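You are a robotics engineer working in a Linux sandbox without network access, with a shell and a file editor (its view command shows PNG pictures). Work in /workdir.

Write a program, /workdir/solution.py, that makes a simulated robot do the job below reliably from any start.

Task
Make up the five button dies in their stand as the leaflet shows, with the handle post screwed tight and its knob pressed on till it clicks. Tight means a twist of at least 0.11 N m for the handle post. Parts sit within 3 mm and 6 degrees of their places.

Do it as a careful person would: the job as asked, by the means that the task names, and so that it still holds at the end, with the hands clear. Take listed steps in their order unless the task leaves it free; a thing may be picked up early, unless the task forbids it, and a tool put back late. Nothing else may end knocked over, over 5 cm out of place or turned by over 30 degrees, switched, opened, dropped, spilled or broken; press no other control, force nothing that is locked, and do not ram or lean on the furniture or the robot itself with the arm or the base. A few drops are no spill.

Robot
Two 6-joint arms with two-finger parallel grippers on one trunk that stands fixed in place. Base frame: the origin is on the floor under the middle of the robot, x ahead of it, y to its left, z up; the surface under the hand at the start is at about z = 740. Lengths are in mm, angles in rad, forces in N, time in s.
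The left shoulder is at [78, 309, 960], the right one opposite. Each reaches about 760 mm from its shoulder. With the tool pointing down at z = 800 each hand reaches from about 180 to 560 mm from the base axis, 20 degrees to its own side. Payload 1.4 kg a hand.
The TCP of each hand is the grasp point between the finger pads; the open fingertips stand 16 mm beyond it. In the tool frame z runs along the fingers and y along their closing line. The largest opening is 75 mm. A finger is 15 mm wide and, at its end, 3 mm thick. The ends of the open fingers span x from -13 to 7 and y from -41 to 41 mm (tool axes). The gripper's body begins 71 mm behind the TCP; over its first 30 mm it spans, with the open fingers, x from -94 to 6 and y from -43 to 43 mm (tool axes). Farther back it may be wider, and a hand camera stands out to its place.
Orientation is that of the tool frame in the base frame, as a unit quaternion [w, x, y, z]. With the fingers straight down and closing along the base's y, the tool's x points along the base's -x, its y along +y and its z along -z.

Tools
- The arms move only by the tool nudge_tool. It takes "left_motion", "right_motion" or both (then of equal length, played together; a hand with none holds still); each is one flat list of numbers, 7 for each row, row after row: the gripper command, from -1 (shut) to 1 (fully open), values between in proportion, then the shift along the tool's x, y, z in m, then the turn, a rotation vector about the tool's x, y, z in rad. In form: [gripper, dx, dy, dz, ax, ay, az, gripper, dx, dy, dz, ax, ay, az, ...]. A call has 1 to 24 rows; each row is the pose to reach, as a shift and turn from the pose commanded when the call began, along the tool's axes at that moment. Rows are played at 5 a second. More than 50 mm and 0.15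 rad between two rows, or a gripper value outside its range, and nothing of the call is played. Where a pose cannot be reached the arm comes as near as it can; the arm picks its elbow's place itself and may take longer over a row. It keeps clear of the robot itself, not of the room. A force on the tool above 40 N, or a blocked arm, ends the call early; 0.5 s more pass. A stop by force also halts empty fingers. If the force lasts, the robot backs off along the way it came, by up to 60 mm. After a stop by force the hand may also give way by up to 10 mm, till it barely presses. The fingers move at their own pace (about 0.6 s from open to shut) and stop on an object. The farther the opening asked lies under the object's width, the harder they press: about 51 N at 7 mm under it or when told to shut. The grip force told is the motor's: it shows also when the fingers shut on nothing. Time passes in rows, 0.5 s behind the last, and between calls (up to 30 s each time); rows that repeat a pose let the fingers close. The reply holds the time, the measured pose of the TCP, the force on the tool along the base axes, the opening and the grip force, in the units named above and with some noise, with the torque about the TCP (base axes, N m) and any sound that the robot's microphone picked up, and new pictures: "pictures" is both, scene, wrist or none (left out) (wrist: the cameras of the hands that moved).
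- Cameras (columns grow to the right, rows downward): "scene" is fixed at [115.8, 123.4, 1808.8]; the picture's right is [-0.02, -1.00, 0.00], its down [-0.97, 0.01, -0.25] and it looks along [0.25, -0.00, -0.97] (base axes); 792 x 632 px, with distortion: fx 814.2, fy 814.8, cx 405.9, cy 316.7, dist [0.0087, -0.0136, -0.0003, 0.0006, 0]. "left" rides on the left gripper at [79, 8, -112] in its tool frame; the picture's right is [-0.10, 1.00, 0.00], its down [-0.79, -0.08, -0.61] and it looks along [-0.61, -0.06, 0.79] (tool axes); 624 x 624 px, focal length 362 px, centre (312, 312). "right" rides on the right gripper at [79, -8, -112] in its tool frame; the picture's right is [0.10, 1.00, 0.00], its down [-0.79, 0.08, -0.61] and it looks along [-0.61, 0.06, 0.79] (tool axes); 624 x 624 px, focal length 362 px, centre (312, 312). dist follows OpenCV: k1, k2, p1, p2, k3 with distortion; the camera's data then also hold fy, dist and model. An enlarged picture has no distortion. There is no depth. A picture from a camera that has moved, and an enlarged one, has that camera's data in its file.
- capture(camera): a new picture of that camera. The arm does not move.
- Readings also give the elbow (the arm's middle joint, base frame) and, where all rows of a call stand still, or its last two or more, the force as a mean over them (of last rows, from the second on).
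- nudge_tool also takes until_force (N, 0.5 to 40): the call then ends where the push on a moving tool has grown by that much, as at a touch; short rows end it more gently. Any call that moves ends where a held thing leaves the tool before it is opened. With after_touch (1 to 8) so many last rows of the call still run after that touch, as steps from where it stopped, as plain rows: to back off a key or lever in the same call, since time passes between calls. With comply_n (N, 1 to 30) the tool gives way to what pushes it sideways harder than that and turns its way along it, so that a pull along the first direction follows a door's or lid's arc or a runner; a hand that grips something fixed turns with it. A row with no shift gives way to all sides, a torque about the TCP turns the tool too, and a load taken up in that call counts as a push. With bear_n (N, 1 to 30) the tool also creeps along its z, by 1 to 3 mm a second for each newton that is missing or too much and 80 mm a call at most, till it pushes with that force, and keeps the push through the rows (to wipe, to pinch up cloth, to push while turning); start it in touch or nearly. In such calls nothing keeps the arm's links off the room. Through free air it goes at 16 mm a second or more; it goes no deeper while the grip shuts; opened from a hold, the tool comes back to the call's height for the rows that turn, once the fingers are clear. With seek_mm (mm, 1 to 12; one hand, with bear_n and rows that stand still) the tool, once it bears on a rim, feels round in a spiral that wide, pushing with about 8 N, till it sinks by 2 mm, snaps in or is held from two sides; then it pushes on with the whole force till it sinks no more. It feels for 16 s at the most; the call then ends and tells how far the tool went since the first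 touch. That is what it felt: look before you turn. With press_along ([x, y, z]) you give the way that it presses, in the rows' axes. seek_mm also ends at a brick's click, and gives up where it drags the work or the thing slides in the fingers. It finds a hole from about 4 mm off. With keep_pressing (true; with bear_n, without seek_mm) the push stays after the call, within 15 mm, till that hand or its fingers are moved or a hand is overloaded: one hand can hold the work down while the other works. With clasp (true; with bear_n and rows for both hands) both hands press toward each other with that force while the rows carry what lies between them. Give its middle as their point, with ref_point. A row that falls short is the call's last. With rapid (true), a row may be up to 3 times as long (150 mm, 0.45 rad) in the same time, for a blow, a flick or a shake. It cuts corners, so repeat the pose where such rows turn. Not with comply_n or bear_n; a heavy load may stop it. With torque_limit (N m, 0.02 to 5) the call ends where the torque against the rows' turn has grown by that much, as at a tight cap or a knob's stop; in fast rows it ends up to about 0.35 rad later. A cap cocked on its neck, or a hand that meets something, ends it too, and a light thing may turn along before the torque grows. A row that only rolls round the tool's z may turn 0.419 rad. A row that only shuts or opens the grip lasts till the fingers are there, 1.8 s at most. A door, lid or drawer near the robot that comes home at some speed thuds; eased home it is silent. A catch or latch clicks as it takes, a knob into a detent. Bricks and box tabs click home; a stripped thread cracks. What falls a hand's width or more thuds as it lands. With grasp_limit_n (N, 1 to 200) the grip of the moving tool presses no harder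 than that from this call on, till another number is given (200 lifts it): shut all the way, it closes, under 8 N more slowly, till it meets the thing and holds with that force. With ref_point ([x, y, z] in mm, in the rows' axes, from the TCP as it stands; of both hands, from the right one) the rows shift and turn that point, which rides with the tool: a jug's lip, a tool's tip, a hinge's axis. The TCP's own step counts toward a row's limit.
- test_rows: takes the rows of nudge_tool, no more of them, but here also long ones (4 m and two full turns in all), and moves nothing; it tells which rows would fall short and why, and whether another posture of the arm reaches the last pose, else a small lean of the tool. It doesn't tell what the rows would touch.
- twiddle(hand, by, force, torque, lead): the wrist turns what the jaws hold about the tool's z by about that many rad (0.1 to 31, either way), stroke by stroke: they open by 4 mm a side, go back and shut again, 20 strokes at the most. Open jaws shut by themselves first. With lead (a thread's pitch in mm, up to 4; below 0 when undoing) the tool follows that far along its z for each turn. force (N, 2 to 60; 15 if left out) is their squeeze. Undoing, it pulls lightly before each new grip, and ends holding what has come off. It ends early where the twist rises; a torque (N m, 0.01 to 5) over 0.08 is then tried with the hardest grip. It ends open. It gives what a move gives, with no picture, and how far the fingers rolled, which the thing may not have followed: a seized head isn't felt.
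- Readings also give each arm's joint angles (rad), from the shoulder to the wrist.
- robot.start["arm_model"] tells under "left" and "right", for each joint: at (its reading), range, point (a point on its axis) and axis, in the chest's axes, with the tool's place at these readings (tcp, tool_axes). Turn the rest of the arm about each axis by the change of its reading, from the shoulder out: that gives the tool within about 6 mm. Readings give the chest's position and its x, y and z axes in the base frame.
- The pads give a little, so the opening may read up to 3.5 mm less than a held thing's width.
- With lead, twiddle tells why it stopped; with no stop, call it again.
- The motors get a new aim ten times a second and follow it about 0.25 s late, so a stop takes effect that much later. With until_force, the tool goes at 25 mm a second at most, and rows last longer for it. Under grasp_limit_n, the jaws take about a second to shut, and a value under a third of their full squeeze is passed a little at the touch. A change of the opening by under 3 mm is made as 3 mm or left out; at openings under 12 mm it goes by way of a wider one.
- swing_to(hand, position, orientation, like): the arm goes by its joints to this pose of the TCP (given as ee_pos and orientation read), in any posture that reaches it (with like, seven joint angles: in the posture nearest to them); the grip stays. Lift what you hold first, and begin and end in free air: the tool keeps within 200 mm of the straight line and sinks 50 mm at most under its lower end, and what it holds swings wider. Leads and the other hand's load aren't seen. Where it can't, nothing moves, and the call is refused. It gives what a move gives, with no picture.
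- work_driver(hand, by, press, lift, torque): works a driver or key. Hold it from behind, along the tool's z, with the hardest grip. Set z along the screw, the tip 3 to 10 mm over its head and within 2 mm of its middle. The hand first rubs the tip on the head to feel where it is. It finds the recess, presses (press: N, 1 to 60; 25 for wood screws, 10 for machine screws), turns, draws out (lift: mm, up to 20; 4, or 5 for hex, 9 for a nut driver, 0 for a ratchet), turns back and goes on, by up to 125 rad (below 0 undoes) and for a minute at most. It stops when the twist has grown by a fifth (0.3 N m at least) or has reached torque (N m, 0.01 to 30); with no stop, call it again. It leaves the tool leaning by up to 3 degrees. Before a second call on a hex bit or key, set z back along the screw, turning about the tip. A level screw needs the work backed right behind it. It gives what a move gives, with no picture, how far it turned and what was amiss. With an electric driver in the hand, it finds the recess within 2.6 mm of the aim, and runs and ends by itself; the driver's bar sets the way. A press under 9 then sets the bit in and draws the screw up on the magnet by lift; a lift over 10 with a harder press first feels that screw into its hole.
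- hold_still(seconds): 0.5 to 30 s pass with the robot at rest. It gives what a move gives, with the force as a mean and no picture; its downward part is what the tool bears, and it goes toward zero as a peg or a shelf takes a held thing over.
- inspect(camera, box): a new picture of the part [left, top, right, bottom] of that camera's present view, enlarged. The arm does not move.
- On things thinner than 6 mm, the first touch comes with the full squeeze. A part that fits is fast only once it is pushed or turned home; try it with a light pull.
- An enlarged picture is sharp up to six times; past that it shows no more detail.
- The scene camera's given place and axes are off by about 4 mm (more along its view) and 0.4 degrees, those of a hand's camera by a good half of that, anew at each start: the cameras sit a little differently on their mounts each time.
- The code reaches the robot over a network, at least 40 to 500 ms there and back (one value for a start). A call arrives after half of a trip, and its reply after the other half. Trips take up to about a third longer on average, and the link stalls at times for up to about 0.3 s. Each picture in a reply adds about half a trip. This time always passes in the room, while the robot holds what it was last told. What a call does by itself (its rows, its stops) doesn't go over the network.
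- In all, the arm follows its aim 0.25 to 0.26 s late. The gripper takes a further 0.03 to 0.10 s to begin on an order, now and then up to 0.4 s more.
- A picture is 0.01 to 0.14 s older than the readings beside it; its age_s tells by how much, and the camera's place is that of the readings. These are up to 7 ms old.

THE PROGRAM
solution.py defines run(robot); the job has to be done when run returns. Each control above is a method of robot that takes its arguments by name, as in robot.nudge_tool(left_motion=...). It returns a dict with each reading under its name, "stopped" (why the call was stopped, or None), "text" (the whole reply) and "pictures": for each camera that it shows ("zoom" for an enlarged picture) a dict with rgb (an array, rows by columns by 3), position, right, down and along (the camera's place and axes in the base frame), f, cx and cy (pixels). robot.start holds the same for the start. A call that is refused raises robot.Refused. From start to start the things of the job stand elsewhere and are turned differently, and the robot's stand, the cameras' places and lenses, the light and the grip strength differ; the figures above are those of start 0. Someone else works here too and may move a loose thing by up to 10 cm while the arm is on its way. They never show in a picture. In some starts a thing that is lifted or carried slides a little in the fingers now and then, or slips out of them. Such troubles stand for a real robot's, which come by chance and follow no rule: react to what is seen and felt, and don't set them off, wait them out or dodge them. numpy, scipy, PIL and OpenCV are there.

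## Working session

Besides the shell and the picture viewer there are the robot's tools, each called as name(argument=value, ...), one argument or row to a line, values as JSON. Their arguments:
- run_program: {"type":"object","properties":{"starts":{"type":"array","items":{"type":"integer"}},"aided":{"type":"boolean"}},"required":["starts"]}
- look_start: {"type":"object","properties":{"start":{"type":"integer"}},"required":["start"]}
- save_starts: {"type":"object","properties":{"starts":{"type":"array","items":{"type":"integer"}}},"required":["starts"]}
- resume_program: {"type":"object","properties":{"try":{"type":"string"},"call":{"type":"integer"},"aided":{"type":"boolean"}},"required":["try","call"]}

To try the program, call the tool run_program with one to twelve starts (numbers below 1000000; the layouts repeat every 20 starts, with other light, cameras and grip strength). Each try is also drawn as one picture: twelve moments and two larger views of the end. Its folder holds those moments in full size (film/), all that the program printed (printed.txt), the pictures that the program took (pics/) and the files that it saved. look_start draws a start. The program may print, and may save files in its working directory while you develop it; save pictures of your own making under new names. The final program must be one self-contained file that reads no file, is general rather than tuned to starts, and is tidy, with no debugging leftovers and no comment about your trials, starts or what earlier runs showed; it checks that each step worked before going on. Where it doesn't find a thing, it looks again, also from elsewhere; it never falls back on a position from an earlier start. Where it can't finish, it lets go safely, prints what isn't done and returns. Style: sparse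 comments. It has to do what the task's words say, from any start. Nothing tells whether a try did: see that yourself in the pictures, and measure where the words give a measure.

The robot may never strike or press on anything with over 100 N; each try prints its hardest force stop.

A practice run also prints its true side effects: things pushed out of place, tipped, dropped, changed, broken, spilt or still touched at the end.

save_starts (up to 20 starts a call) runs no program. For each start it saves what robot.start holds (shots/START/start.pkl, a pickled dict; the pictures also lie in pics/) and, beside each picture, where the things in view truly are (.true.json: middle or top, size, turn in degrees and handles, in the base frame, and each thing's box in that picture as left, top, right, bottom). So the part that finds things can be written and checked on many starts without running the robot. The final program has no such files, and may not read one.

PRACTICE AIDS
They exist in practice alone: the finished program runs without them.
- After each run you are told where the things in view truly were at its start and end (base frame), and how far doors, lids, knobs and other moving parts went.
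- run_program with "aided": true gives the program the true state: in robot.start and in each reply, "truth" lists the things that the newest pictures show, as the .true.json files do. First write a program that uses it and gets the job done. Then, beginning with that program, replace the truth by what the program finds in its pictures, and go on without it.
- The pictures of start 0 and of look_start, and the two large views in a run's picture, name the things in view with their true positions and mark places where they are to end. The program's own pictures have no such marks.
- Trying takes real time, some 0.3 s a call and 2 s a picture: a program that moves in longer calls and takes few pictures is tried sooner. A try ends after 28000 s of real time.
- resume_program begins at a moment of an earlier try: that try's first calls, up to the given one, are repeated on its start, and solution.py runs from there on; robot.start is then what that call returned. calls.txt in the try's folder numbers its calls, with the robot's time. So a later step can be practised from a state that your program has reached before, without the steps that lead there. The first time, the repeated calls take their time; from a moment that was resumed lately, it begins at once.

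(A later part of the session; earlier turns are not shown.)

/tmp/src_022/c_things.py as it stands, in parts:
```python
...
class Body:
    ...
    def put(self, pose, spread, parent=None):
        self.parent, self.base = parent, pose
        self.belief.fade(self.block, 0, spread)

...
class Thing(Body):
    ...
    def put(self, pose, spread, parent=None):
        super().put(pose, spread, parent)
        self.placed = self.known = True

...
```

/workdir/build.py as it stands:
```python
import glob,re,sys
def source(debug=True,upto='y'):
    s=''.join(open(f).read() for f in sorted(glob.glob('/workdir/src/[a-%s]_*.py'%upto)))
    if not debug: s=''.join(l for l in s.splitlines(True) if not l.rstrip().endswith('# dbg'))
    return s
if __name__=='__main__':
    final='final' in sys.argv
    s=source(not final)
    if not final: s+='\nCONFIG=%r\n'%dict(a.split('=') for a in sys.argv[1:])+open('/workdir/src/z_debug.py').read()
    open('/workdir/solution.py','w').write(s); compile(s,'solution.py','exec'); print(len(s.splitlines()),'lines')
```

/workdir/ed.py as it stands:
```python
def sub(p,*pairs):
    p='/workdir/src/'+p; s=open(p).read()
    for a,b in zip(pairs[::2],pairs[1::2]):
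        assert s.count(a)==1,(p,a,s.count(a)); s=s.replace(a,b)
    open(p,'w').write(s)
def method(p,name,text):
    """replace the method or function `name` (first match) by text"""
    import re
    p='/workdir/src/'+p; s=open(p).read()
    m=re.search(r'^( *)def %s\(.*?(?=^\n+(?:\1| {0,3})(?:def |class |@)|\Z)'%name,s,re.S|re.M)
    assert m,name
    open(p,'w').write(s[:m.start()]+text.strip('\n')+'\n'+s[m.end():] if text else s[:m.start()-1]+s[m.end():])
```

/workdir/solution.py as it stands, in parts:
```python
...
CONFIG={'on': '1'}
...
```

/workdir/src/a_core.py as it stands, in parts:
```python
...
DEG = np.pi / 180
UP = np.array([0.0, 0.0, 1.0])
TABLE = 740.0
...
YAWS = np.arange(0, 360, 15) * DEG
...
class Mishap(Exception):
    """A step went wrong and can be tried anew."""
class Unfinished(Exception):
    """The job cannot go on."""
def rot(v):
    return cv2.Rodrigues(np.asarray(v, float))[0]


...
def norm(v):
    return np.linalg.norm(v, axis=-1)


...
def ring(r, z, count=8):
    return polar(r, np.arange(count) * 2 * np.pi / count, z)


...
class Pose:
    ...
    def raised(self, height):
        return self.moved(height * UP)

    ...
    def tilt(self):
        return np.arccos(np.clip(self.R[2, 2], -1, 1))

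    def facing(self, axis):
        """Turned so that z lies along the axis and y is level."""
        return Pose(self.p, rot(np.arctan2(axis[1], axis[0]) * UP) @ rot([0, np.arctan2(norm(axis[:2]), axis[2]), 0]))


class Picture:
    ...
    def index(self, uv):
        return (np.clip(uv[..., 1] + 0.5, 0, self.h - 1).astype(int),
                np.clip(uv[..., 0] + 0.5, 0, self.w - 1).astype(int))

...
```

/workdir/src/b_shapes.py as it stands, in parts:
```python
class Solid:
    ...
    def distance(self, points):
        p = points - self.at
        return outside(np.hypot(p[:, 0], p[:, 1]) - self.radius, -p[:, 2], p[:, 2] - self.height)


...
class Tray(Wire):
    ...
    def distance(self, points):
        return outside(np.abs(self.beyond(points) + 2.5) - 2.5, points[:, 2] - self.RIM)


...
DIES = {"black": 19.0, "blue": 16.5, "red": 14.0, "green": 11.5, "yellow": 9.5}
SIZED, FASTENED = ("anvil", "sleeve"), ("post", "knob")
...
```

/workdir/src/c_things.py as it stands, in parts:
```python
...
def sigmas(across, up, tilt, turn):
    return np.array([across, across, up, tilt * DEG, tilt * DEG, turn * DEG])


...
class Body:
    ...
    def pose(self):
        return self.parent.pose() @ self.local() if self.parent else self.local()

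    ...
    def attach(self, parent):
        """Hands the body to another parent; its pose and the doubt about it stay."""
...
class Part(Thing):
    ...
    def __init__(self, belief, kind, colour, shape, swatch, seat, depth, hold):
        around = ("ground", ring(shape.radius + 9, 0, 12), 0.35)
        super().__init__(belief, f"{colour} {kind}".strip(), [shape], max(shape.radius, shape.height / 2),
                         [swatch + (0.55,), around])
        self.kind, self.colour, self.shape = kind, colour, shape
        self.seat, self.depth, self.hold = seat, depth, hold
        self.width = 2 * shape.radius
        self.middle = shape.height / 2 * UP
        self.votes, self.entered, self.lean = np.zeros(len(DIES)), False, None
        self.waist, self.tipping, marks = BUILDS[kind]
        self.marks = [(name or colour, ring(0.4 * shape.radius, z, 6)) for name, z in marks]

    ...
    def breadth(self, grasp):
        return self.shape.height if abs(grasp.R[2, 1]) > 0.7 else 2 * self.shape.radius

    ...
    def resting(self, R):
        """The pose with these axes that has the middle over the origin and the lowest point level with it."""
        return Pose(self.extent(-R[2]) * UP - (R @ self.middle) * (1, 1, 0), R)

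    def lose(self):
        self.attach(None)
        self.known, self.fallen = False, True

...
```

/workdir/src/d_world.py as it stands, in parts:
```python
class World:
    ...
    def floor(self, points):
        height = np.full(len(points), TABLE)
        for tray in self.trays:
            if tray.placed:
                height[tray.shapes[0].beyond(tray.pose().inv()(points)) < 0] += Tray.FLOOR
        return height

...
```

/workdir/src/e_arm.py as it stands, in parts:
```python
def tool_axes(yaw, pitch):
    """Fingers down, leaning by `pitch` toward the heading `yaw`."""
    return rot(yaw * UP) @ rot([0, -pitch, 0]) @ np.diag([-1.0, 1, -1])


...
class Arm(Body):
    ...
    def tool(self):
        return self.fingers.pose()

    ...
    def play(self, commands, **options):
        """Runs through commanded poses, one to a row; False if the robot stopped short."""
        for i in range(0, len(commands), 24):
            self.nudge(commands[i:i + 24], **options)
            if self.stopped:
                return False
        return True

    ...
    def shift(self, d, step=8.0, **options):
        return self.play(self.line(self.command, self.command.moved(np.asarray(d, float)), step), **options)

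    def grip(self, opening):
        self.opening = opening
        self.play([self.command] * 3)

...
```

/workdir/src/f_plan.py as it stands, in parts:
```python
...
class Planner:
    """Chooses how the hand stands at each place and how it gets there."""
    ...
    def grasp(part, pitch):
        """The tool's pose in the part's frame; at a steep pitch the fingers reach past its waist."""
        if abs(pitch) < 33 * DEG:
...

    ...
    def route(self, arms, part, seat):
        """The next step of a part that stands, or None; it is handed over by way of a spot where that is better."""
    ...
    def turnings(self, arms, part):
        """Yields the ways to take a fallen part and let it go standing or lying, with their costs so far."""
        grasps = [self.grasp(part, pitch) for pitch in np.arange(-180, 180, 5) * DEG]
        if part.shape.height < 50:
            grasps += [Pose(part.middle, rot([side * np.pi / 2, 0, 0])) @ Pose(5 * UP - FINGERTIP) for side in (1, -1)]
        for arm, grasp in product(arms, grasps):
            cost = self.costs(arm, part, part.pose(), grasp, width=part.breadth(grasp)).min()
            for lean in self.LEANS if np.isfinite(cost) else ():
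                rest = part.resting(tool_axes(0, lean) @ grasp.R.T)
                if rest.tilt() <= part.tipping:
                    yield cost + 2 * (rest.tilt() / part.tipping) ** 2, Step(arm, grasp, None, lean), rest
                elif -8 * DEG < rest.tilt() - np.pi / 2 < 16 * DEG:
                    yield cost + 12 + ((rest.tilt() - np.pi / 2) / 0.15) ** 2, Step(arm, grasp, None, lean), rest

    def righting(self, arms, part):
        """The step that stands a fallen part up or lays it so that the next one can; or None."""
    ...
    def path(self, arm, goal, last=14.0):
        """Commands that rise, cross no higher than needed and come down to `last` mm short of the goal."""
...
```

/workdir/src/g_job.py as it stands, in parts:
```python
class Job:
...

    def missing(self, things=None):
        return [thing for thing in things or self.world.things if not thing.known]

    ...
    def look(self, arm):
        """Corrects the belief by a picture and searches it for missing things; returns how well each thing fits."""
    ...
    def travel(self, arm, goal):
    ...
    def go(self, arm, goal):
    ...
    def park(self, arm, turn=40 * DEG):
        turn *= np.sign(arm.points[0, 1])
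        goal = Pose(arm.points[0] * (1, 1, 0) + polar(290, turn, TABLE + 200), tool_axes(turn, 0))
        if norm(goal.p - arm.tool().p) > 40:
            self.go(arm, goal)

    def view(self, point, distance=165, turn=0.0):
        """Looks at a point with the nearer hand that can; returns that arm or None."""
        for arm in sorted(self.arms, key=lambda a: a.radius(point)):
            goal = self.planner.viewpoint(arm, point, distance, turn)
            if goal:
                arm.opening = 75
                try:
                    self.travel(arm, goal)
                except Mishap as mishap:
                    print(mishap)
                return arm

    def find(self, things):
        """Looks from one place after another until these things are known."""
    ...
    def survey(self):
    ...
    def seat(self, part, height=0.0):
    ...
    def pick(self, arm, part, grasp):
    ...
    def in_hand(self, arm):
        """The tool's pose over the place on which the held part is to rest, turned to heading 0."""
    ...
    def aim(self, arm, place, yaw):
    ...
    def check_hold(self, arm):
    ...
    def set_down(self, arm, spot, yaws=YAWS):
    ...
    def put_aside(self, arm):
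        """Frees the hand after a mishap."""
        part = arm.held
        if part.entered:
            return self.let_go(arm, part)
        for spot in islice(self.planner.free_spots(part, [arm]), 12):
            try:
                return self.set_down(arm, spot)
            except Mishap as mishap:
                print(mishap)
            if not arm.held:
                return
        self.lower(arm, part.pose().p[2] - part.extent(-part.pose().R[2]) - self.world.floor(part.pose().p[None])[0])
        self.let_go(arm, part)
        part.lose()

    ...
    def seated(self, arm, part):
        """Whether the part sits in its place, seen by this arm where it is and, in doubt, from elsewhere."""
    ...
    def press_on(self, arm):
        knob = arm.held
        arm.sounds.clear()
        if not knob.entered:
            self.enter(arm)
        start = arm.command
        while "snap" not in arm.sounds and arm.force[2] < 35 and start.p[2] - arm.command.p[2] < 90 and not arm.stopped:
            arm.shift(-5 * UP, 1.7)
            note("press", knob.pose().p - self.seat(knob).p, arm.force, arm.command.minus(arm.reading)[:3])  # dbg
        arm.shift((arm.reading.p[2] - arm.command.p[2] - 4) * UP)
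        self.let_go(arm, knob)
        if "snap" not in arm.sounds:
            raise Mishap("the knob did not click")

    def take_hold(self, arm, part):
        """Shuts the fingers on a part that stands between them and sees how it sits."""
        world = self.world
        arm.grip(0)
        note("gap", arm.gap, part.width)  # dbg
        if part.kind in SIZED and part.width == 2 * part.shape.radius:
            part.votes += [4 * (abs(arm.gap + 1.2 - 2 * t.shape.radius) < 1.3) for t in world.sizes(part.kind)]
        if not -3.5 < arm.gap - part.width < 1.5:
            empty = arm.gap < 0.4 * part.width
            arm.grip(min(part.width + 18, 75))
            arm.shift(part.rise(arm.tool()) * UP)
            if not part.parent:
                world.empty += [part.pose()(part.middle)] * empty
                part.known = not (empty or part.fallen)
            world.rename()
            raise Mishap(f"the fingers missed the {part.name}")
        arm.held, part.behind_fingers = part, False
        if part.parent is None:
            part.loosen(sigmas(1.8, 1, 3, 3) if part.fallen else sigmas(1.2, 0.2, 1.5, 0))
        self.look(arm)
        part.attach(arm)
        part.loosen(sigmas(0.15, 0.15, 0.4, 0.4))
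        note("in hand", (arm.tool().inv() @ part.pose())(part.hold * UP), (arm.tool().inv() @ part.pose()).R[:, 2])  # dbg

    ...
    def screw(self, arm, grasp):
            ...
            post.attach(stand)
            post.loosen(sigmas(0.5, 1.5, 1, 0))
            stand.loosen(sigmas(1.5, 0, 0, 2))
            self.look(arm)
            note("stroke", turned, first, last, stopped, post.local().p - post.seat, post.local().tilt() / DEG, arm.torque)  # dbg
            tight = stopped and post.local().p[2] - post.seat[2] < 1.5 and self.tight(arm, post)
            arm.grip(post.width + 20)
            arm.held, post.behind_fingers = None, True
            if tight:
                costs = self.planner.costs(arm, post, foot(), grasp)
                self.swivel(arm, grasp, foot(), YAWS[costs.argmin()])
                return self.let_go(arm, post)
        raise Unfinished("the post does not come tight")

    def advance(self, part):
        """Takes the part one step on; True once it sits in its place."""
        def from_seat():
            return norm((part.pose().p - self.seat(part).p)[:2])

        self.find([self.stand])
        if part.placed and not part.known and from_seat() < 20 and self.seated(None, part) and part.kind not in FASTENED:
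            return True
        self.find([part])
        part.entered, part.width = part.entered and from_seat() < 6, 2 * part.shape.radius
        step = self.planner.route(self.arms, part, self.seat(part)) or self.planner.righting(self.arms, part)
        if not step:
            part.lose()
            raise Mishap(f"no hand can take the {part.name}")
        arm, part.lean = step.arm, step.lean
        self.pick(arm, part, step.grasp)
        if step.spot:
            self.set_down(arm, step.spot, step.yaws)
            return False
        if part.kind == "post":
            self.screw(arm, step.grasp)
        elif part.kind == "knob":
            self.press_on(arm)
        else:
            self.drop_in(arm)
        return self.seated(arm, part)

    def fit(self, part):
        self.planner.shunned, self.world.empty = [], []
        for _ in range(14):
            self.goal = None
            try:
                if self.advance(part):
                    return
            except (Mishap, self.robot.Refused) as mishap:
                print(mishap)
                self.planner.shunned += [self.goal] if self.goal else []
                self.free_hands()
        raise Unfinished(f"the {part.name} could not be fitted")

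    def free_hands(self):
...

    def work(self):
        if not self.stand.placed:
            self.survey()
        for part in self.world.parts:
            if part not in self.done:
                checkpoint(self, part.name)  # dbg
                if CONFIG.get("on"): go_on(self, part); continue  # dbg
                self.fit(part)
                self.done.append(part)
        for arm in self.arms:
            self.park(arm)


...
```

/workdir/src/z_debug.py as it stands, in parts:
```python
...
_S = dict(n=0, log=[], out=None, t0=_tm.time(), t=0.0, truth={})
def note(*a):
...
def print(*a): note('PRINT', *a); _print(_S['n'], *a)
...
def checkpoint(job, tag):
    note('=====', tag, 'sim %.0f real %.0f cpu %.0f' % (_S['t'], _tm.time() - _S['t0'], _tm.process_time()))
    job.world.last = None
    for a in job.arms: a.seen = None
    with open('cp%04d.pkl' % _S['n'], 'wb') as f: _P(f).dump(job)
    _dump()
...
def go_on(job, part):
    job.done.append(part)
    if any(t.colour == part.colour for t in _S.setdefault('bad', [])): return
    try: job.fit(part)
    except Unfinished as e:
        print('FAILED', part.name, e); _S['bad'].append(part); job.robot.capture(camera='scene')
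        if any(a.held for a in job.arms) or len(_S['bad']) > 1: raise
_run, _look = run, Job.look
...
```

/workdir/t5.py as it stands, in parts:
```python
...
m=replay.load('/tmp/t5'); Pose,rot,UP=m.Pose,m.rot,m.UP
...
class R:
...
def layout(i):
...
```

```bash
cd /workdir && cat > t6.py <<'E'
"""dry run of righting: random fallen poses"""
import t5,sys,time,numpy as np
from t5 import m,Pose,rot,UP
np.set_printoptions(suppress=True,precision=2,linewidth=200)
m.note=lambda *a:0; m.print=lambda *a:print('      ',*a)
for seed in eval(sys.argv[1]):
    rng=np.random.default_rng(seed); job=t5.layout(seed%20); w=job.world; k=rng.integers(17); part=w.parts[k]; t5.cur,t5.cur_part=part.name,None
    for p in w.parts[:k]: p.put(Pose(p.seat),np.zeros(6),w.stand)
    a,b=part.pose().p,job.seat(part).p; tilt=np.pi if rng.random()<.2 and k and part.kind!='sleeve' else np.pi/2
    for _ in range(500):
        c=a+(b-a)*rng.random()+rng.normal(size=3)*35; c[2]=w.floor(c[None])[0]
        P=Pose(c)@part.resting(rot(rng.uniform(0,7)*UP)@rot([0,tilt,0]))
        pts=P(np.concatenate([m.ring(r,z,24) for r,z,_ in part.shape.profile])); 
        if c[0]>150 and min(t.distance(pts).min() for t in w.things if t.placed and t is not part)>0: break
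    room=min(t.distance(pts).min() for t in w.things if t.placed and t is not part)
    part.put(P,np.zeros(6)); part.fallen=True; out=[]; t0=time.time()
    job.lower=lambda arm,depth:arm.shift(-depth*UP)
    def take(arm,part): arm.opening=arm.gap=part.width; arm.held=part; part.attach(arm)
    job.take_hold=take
    for i in range(5):
        part.width=2*part.shape.radius
        if job.planner.route(job.arms,part,job.seat(part)): out.append('OK'); break
        s=job.planner.righting(job.arms,part)
        if not s: out.append('NONE'); break
        part.lean=s.lean; out.append('%s th%.0f%s lean%.0f'%(s.arm.side[0],np.arctan2(s.grasp.R[0,2],-s.grasp.R[2,2])/m.DEG,' ENDS'*(part.breadth(s.grasp)!=part.width),s.lean/m.DEG))
        try: job.pick(s.arm,part,s.grasp); job.set_down(s.arm,s.spot,s.yaws)
        except m.Mishap as e: out.append('MISHAP %s'%e); break
        P=part.pose(); t=P.tilt(); out[-1]+=' t%.0f'%(t/m.DEG); c=P(part.middle); c[2]=w.floor(c[None])[0]
        part.put(Pose(c)@part.resting(Pose().facing(P.R[:,2]*(1,1,0)).R if t>1 else np.eye(3)),np.zeros(6))
    print(seed,part.name,c.round(),'tilt %.0f room %.0f'%(tilt/m.DEG,room),'|'.join(out),'%.0fs'%(time.time()-t0),flush=True)
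E
(timeout 550 python3 t6.py "range(0,25)" > /tmp/o1 2>&1 & timeout 550 python3 t6.py "range(25,50)" > /tmp/o2 2>&1; wait); cat /tmp/o1 /tmp/o2 | cut -c1-200
```

```text
Traceback (most recent call last):
  File "/workdir/t6.py", line 25, in <module>
    part.lean=s.lean; out.append('%s th%.0f%s lean%.0f'%(s.arm.side[0],np.arctan2(s.grasp.R[0,2],-s.grasp.R[2,2])/m.DEG,' ENDS'*(part.breadth(s.grasp)!=part.width),s.lean/m.DEG))
                                                                                                                        ~~~~~~~^^~~~~~~~~~~~~~~~~~~~~~~~~~~~~~~~~~~
TypeError: can't multiply sequence by non-int of type 'numpy.bool'
Traceback (most recent call last):
  File "/workdir/t6.py", line 25, in <module>
    part.lean=s.lean; out.append('%s th%.0f%s lean%.0f'%(s.arm.side[0],np.arctan2(s.grasp.R[0,2],-s.grasp.R[2,2])/m.DEG,' ENDS'*(part.breadth(s.grasp)!=part.width),s.lean/m.DEG))
                                                                                                                        ~~~~~~~^^~~~~~~~~~~~~~~~~~~~~~~~~~~~~~~~~~~
TypeError: can't multiply sequence by non-int of type 'numpy.bool'
```

```bash
cd /workdir && python3 - <<'E'
from ed import *
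sub('g_job.py','''            if not part.parent:
                world.empty += [part.pose()(part.middle)] * empty
                part.known = not (empty or part.fallen)
''','''            if not part.parent and (empty or part.fallen):
                world.empty += [part.pose()(part.middle)] if empty else []
                part.known = False
''')
E
sed -i "s/' ENDS'\*(part/' ENDS'*bool(part/" t6.py
(timeout 550 python3 t6.py "range(0,25)" > /tmp/o1 2>&1 & timeout 550 python3 t6.py "range(25,50)" > /tmp/o2 2>&1; wait); cat /tmp/o1 /tmp/o2 | cut -c1-200
```

```text
0 green plunger [380. 385. 744.] tilt 90 room 39 l th-45 lean-40 t5|OK 5s
1 red sleeve [ 380. -380.  744.] tilt 90 room 9 r th60 lean50 t10|OK 5s
2 green plunger [275. 550. 744.] tilt 90 room 13 l th55 lean50 t5|OK 5s
3 red plunger [275. 550. 744.] tilt 90 room 1 l th180 ENDS lean5 t90|l th-45 lean-40 t5|OK 16s
4 blue plunger [ 380. -215.  744.] tilt 90 room 44 r th-85 lean5 t90|r th-45 lean-40 t5|OK 8s
5 black plunger [275. 550. 744.] tilt 90 room 25 l th-45 lean-40 t5|OK 4s
6 blue sleeve [380. 355. 744.] tilt 90 room 6 l th55 lean50 t5|OK 4s
7 knob [ 380. -215.  744.] tilt 90 room 34 r th60 lean50 t10|OK 7s
8 blue plunger [305. -80. 744.] tilt 90 room 60 r th-40 lean-40 t0|OK 5s
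9 blue sleeve [275. -80. 744.] tilt 90 room 23 l th55 lean50 t5|OK 5s
10 red plunger [305. 520. 744.] tilt 90 room 14 l th60 lean50 t10|OK 4s
11 blue anvil [275. 100. 740.] tilt 90 room 11 l th180 ENDS lean-10 t90|l th-45 lean-35 t10|OK 16s
12 yellow sleeve [ 380. -215.  744.] tilt 90 room 27 r th-55 lean-40 t15|OK 7s
13 yellow plunger [ 380. -215.  744.] tilt 90 room 49 r th180 ENDS lean20 t90|r th-45 lean-40 t5|OK 29s
14 blue anvil [ 470. -275.  744.] tilt 90 room 1 r th180 ENDS lean32 t90|r th55 lean50 t5|OK 19s
15 yellow plunger [275. -50. 744.] tilt 90 room 40 r th-45 lean-40 t5|OK 5s
16 green sleeve [350. 310. 744.] tilt 90 room 10 l th180 ENDS lean5 t90|l th-45 lean-40 t5|OK 21s
17 blue plunger [ 380. -215.  744.] tilt 180 room 11 r th-135 lean-40 t95|r th50 lean50 t0|OK 13s
18 yellow plunger [275. -50. 744.] tilt 90 room 4 r th-45 lean-40 t5|OK 5s
19 yellow sleeve [ 380. -155.  744.] tilt 90 room 38 r th-45 lean-40 t5|OK 7s
20 yellow plunger [380. 385. 744.] tilt 90 room 38 r th180 ENDS lean5 t90|l th-45 lean-40 t5|OK 39s
21 yellow anvil [380. 340. 744.] tilt 90 room 25 l th60 lean50 t10|OK 5s
22 red plunger [275. 550. 744.] tilt 180 room 9 l th-135 lean-40 t95|l th50 lean50 t0|OK 11s
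23 post [ 395. -155.  744.] tilt 90 room 5 r th-45 lean-40 t5|OK 7s
24 black sleeve [305. 475. 744.] tilt 90 room 1 r th180 ENDS lean-10 t90|l th-45 lean-35 t10|OK 13s
25 red sleeve [365. 430. 744.] tilt 90 room 6 l th55 lean50 t5|OK 6s
26 green plunger [380. 385. 744.] tilt 90 room 4 l th-45 lean-40 t5|OK 5s
27 post [290. -50. 740.] tilt 90 room 1 r th85 lean-10 t95|r th-45 lean-40 t5|OK 28s
28 black plunger [305. 520. 744.] tilt 90 room 26 l th55 lean50 t5|OK 4s
29 yellow plunger [305. -80. 744.] tilt 90 room 14 r th-45 lean-40 t5|OK 5s
30 black anvil [335. 280. 740.] tilt 90 room 28 l th-45 lean-40 t5|OK 4s
31 green sleeve [365. 415. 744.] tilt 90 room 6 l th110 lean20 t90|l th55 lean50 t5|OK 24s
32 green plunger [365. 175. 740.] tilt 90 room 17 l th180 ENDS lean5 t90|l th55 lean50 t5|OK 25s
33 green plunger [380. 220. 740.] tilt 90 room 53 l th180 ENDS lean5 t90|l th50 lean50 t0|OK 28s
34 black anvil [380. 190. 740.] tilt 90 room 37 l th-50 lean-40 t10|OK 4s
35 black anvil [425. 385. 740.] tilt 90 room 42 l th180 ENDS lean5 t90|l th55 lean50 t5|OK 15s
36 black sleeve [335. -80. 740.] tilt 90 room 26 r th180 ENDS lean-10 t90|r th-45 lean-40 t5|OK 21s
37 blue anvil [ 305. -365.  744.] tilt 90 room 9 r th180 ENDS lean20 t90|r th-50 lean-40 t10|OK 16s
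38 green anvil [335. 415. 744.] tilt 90 room 3 r th180 ENDS lean20 t90|l th-45 lean-40 t5|OK 16s
39 knob [ 425. -260.  744.] tilt 90 room 13 r th55 lean50 t5|OK 5s
40 green sleeve [320. 505. 744.] tilt 90 room 5 l th-55 lean-40 t15|OK 4s
41 black plunger [380. 220. 740.] tilt 90 room 16 l th-40 lean-40 t0|OK 4s
42 black anvil [ 410. -170.  744.] tilt 90 room 31 l th180 ENDS lean20 t90|r th-45 lean-40 t5|OK 17s
43 red sleeve [ 395. -170.  744.] tilt 90 room 23 r th-50 lean-40 t10|OK 8s
44 black plunger [380. 385. 744.] tilt 90 room 12 l th60 lean50 t10|OK 5s
45 yellow plunger [275. -50. 744.] tilt 90 room 28 r th180 ENDS lean5 t90|r th-45 lean-40 t5|OK 20s
46 red sleeve [ 440. -125.  744.] tilt 90 room 22 r th-45 lean-40 t5|OK 6s
47 black anvil [380. 220. 740.] tilt 90 room 54 l th60 lean50 t10|OK 5s
48 blue anvil [ 365. -200.  744.] tilt 90 room 12 r th-45 lean-40 t5|OK 7s
49 post [ 365. -170.  744.] tilt 90 room 17 r th95 lean5 t90|r th-45 lean-40 t5|OK 47s
```

```bash
cd /workdir && python3 - <<'E'
from ed import *
sub('f_plan.py','''            cost = self.costs(arm, part, part.pose(), grasp, width=part.breadth(grasp)).min()
''','''            cost = self.costs(arm, part, part.pose(), grasp, width=part.breadth(grasp)).min() + abs(grasp.R[2, 1])
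''')
sub('c_things.py','self.votes, self.entered, self.lean = np.zeros(len(DIES)), False, None','self.votes, self.lean = np.zeros(len(DIES)), None\n        self.entered, self.fast = False, kind not in FASTENED')
sub('g_job.py','''        if norm(goal.p - arm.tool().p) > 40:
            self.go(arm, goal)
''','''        if norm(goal.p - arm.tool().p) > 40:
            self.attempt(self.go, arm, goal)
''','''                try:
                    self.travel(arm, goal)
                except Mishap as mishap:
                    print(mishap)
''','''                self.attempt(self.travel, arm, goal)
''','''            try:
                return self.set_down(arm, spot)
            except Mishap as mishap:
                print(mishap)
''','''            self.attempt(self.set_down, arm, spot)
''','''    def missing(self, things=None):''','''    def attempt(self, action, *arguments):
        """The action's result, or None after a mishap."""
        try:
            return action(*arguments)
        except (Mishap, self.robot.Refused) as mishap:
            print(mishap)

    def missing(self, things=None):''',
'''        if "snap" not in arm.sounds:
            raise''','''        knob.fast = "snap" in arm.sounds
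        if not knob.fast:
            raise''','''            if tight:
''','''            if tight:
                post.fast = True
''','self.seated(None, part) and part.kind not in FASTENED:','self.seated(None, part) and part.fast:')
method('g_job.py','fit','''
    def fit(self, part):
        self.planner.shunned, self.world.empty = [], []
        for _ in range(18):
            self.goal = None
            fitted = self.attempt(self.advance, part)
            if fitted:
                return
            if fitted is None and self.goal:
                self.planner.shunned.append(self.goal)
            self.free_hands()
        raise Unfinished(f"the {part.name} could not be fitted")
''')
method('g_job.py','work','''
    def review(self):
        """Looks the stand over; a topmost part that does not show in its place is to be done again."""
        fits = {}
        for turn in (0.7, -0.7):
            self.find([self.stand])
            if arm := self.view(self.stand.pose()(70 * UP), 120, turn):
                fits.update({thing: max(fit, fits.get(thing, 0)) for thing, fit in self.look(arm).items()})
        for part in self.done[:]:
            if part.kind in ("plunger", "knob") and fits.get(part, 0) < 0.45:
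                note("REVIEW", part.name, fits.get(part))  # dbg
                self.done.remove(part)
                part.lose()

    def work(self):
        if not self.stand.placed:
            self.survey()
        for last in (False, True):
            for part in self.world.parts:
                if part not in self.done:
                    checkpoint(self, part.name)  # dbg
                    if CONFIG.get("on"): go_on(self, part); continue  # dbg
                    self.fit(part)
                    self.done.append(part)
            if not last and not _S.get("bad"):  # dbg
                self.review()  # dbg

    def withdraw(self):
        self.attempt(self.free_hands)
        for arm in self.arms:
            self.park(arm)
''')
s=open('/workdir/src/g_job.py').read()
i=s.index('    def work(self):')
s=s[:i]+'''    def assemble(self):
        for part in self.world.parts:
            if part not in self.done:
                checkpoint(self, part.name)  # dbg
                if CONFIG.get("on"): go_on(self, part); continue  # dbg
                self.fit(part)
                self.done.append(part)

    def work(self):
        if self.stand.placed: self.survey = lambda: None  # dbg
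        self.survey()
        self.assemble()
        if _S.get("bad"): return  # dbg
        self.review()
        self.assemble()

    def withdraw(self):
        self.attempt(self.free_hands)
        for arm in self.arms:
            self.park(arm)


def run(robot):
    job = Job(robot)
    try:
        job.attempt(job.work)
    except Unfinished as reason:
        print(reason)
    job.withdraw()
    left = [part.name for part in job.world.parts if part not in job.done]
    print("Not done: " + ", ".join(left) if left else "The dies are made up.")
'''
open('/workdir/src/g_job.py','w').write(s)
sub('z_debug.py',"    job.world.last = None\n","    job.world.last = None; job.__dict__.pop('survey', 0)\n","or len(_S['bad']) > 1","or len(_S['bad']) > int(CONFIG['on'])")
E
cat > e3.py <<'E'
def experiment(job):
    """practice only: drops some parts on purpose"""
    rng = np.random.default_rng(int(abs(job.robot.start['left_ee_pos'][0]) * 1000 + abs(job.robot.start['right_ee_pos'][1]) * 10) + int(CONFIG.get('seed', 0)))
    parts = job.world.parts
    todo = set(rng.choice(np.arange(1, 16), int(CONFIG.get('drops', 5)), replace=False)) | {i for i in (0, 16) if rng.random() < .45}
    flips = {i for i in todo if i and rng.random() < .2}
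    note('DROPS', sorted(todo), flips)
    bring, righting = Job.bring, Planner.righting
    def dropping(job, arm, place, height, yaws=YAWS):
        part = arm.held; i = parts.index(part)
        if i not in todo or part.lean is not None: return bring(job, arm, place, height, yaws)
        todo.discard(i)
        for other in job.arms:
            if other is not arm: job.park(other)
        costs = job.planner.costs(arm, part, place(), job.in_hand(arm)); yaw = YAWS[costs.argmin()]
        goal = job.aim(arm, place().raised(height + 12), yaw)
        if rng.random() < .4 and i not in flips:
            rows = job.planner.path(arm, goal)[0]; k = int(rng.uniform(.3, .9) * len(rows)); lo = max(k - 10, 0)
            arm.play(rows[:lo]); real = job.robot.nudge_tool
            def opened(**a):
                r = np.reshape(a[arm.side + '_motion'], (-1, 7)); r[k - lo:, 0] = 1; a[arm.side + '_motion'] = r.ravel().tolist(); return real(**a)
            job.robot.nudge_tool = opened; arm.play(rows[lo:k + 3]); del job.robot.nudge_tool; mode = 'moving'
        else:
            for _ in range(60):
                c = part.pose().p + rng.uniform(.1, .8) * (place().p - part.pose().p) + rng.normal(size=3) * 15; c[2] = TABLE + rng.uniform(25, 60)
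                grasp = job.in_hand(arm); theta = np.arctan2(grasp.R[0, 2], -grasp.R[2, 2])
                lean = theta + rng.choice([-1, 1]) * rng.uniform(35, 60) * DEG
                g = part.resting(tool_axes(0, lean) @ grasp.R.T) @ grasp; costs = job.planner.costs(arm, part, Pose(c), g)
                if costs.min() < 4 and job.stand.distance(c[None])[0] > 10: break
            else: return bring(job, arm, place, height, yaws)
            job.go(arm, Pose(c, rot(YAWS[costs.argmin()] * UP)) @ g); arm.grip(75); mode = 'tipped'
        note('DROP', part.name, mode, part.pose().p)
        arm.opening = 75; arm.shift(45 * UP); arm.grip(0); arm.grip(0); job.check_hold(arm)
        raise Mishap('drop failed')
    def flipping(self, arms, part):
        i = parts.index(part)
        if i in flips and abs(part.pose().tilt() - 1.57) < .25:
            flips.discard(i); P = part.pose(); shape = part.shape; waist = part.waist
            part.put(Pose(P(2 * waist * UP)).facing(-P.R[:, 2]), sigmas(1, 1, 1, 1)); step = righting(self, arms, part); part.put(P, sigmas(1, 1, 1, 1))
            note('FLIP', part.name)
            if step: return step._replace(grasp=Pose(2 * waist * UP, rot([0, np.pi, 0])) @ step.grasp if step.grasp.R[2, 1] ** 2 < .5 else step.grasp)
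        return righting(self, arms, part)
    Job.bring, Planner.righting = dropping, flipping
    try: job.work()
    except Unfinished as e: print(e)
    job.withdraw()
E
python3 build.py on=3 exp=e3.py && timeout 300 python3 t5.py "[15,14]"; sed -n '/def put_aside/,/def enter/p' src/g_job.py
```

```text
1960 lines
    def put_aside(self, arm):
        """Frees the hand after a mishap."""
        part = arm.held
        if part.entered:
            return self.let_go(arm, part)
        for spot in islice(self.planner.free_spots(part, [arm]), 12):
            self.attempt(self.set_down, arm, spot)
            if not arm.held:
                return
        self.lower(arm, part.pose().p[2] - part.extent(-part.pose().R[2]) - self.world.floor(part.pose().p[None])[0])
        self.let_go(arm, part)
        part.lose()

    def enter(self, arm):Traceback (most recent call last):
  File "/workdir/t5.py", line 41, in <module>
    try: job.fit(p)
         ~~~~~~~^^^
  File "sol", line 1826, in fit
  File "sol", line 1365, in attempt
  File "sol", line 1815, in advance
  File "/workdir/t5.py", line 33, in screw
    job.enter(arm); f,l=job.planner.stroke(arm,arm.held,job.seat(arm.held),job.planner.grasp(arm.held,pitch)); out.append('stroke %.1f'%(f-l)); arm.shift(-7*UP); job.let_go(arm,arm.held)
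                                                                           ~~~~~~~~~~~~~~~~~^^^^^^^^^^^^^^^^
  File "sol", line 1172, in grasp
TypeError: bad operand type for abs(): 'Pose'
```

```bash
cd /workdir && sed -i 's/job.planner.grasp(arm.held,pitch))/pitch)/' t5.py && (timeout 500 python3 t5.py "range(0,20,2)" > /tmp/o1 2>&1 & timeout 500 python3 t5.py "range(1,20,2)" > /tmp/o2 2>&1; wait); cat /tmp/o1 /tmp/o2 | cut -c1-170; python3 build.py on=3 exp=e3.py
```

```text
0 [375. 142.] sim 893 cpu 32 post:r10*(4) stroke 3.6 a1:r20(5) s0:l20(4) p1:r10*(4) p4:r10*(4) knob:r10*(4)
2 [341. 228.] sim 785 cpu 25 post:r10*(4) stroke 3.6 a1:r20(4) s2:l20(4) p4:r10*(4) knob:r10*(4)
4 [373. 104.] sim 848 cpu 25 post:r10*(4) stroke 3.6 a3:r10*(4) s2:r10*(5) knob:r20(5)
6 [425. 116.] sim 889 cpu 28 post:r10*(4) stroke 3.6 a1:r20(4) s0:r10*(4) p1:r20(4) p4:r10*(4) knob:r10*(4)
8 [348. 165.] sim 880 cpu 30 post:r10*(4) stroke 3.6 a1:r10*(4) s2:r10*(4) p1:r10*(4) knob:r10*(4)
10 [429. 112.] sim 900 cpu 27 post:r10*(4) stroke 3.6 a1:r20(4) s2:r10*(5) p1:r20(4) p4:r10*(5) knob:r10*(4)
12 [462.  67.] sim 929 cpu 30 post:r10*(6) stroke 3.6 a3:r10*(6) a4:l20(4) s2:r20*(5) s4:r29(5) p4:r29(5) knob:r10*(6)
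14 [474.  79.] sim 925 cpu 26 post:r29*(7) stroke 3.6 a0:l20(4) a1:r29(6) a3:r20(4) s0:r10*(7) s0:l20(4) s1:l20(5) s2:r20(4) s4:l20(4) p0:l20(4) p1:r29(6) p4:r20*(5) knob
16 [453.  36.] sim 839 cpu 29 post:r20*(7) stroke 3.6 a0:l20(5) a3:r20(5) s0:r29(6) s1:l20(4) s4:l29(6) p0:l29(5) p4:r10*(6) knob:r20(5)
18 [296. 193.] sim 781 cpu 24 post:r10*(4) stroke 3.6 a1:r10*(4) p4:r10*(4)
1 [365.  30.] sim 772 cpu 17 stroke 3.6
3 [278. 159.] sim 796 cpu 33 post:r10*(4) stroke 3.6 a1:l29(8) a4:l-10(4) s0:r-10*(6) s1:l-10*(6) s4:l-10(4) p1:l0(4) knob:r-10*(6)
5 [339. 171.] sim 738 cpu 22 post:r10*(4) stroke 3.6 a1:r20(4) s0:l10(4) p4:r10*(4) knob:l20(4)
7 [439.  61.] sim 963 cpu 30 post:r10*(5) stroke 3.6 a1:r10*(5) s0:r20(4) s2:r10*(6) p1:r10*(4) knob:r10*(5)
9 [321. 194.] sim 920 cpu 35 post:r10*(4) stroke 3.6 a1:r20(5) a4:l-10(4) s0:r-10*(6) s1:l-10*(5) s4:r-10*(6) p4:r10*(4) knob:r-20*(7)
11 [400. 178.] sim 872 cpu 29 post:r10*(4) stroke 3.6 a1:r10*(4) s2:r10*(4) p1:r10*(4) knob:r10*(4)
13 [419.  72.] sim 965 cpu 28 post:r10*(6) stroke 3.6 a1:r10*(5) s0:r20(4) s2:r20*(6) p1:r10*(4) knob:r10*(5)
15 [283. 197.] sim 860 cpu 30 post:r10*(4) stroke 3.6 a1:r10*(7) a1:l10(4) a4:l-10(4) s0:r-10*(5) s1:l-10*(7) s4:l-10(4) p1:l20(4) knob:r-10*(5)
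17 [354.  43.] sim 771 cpu 16 stroke 3.6 a1:r20(4) s0:r-10(4) knob:r10(4)
19 [293. 144.] sim 762 cpu 19 post:r10*(4) stroke 3.6 a1:r20(4) a4:l10(4) s0:l20(4) p1:r20(4) p4:r20(4) knob:r20(5)
1960 lines
```

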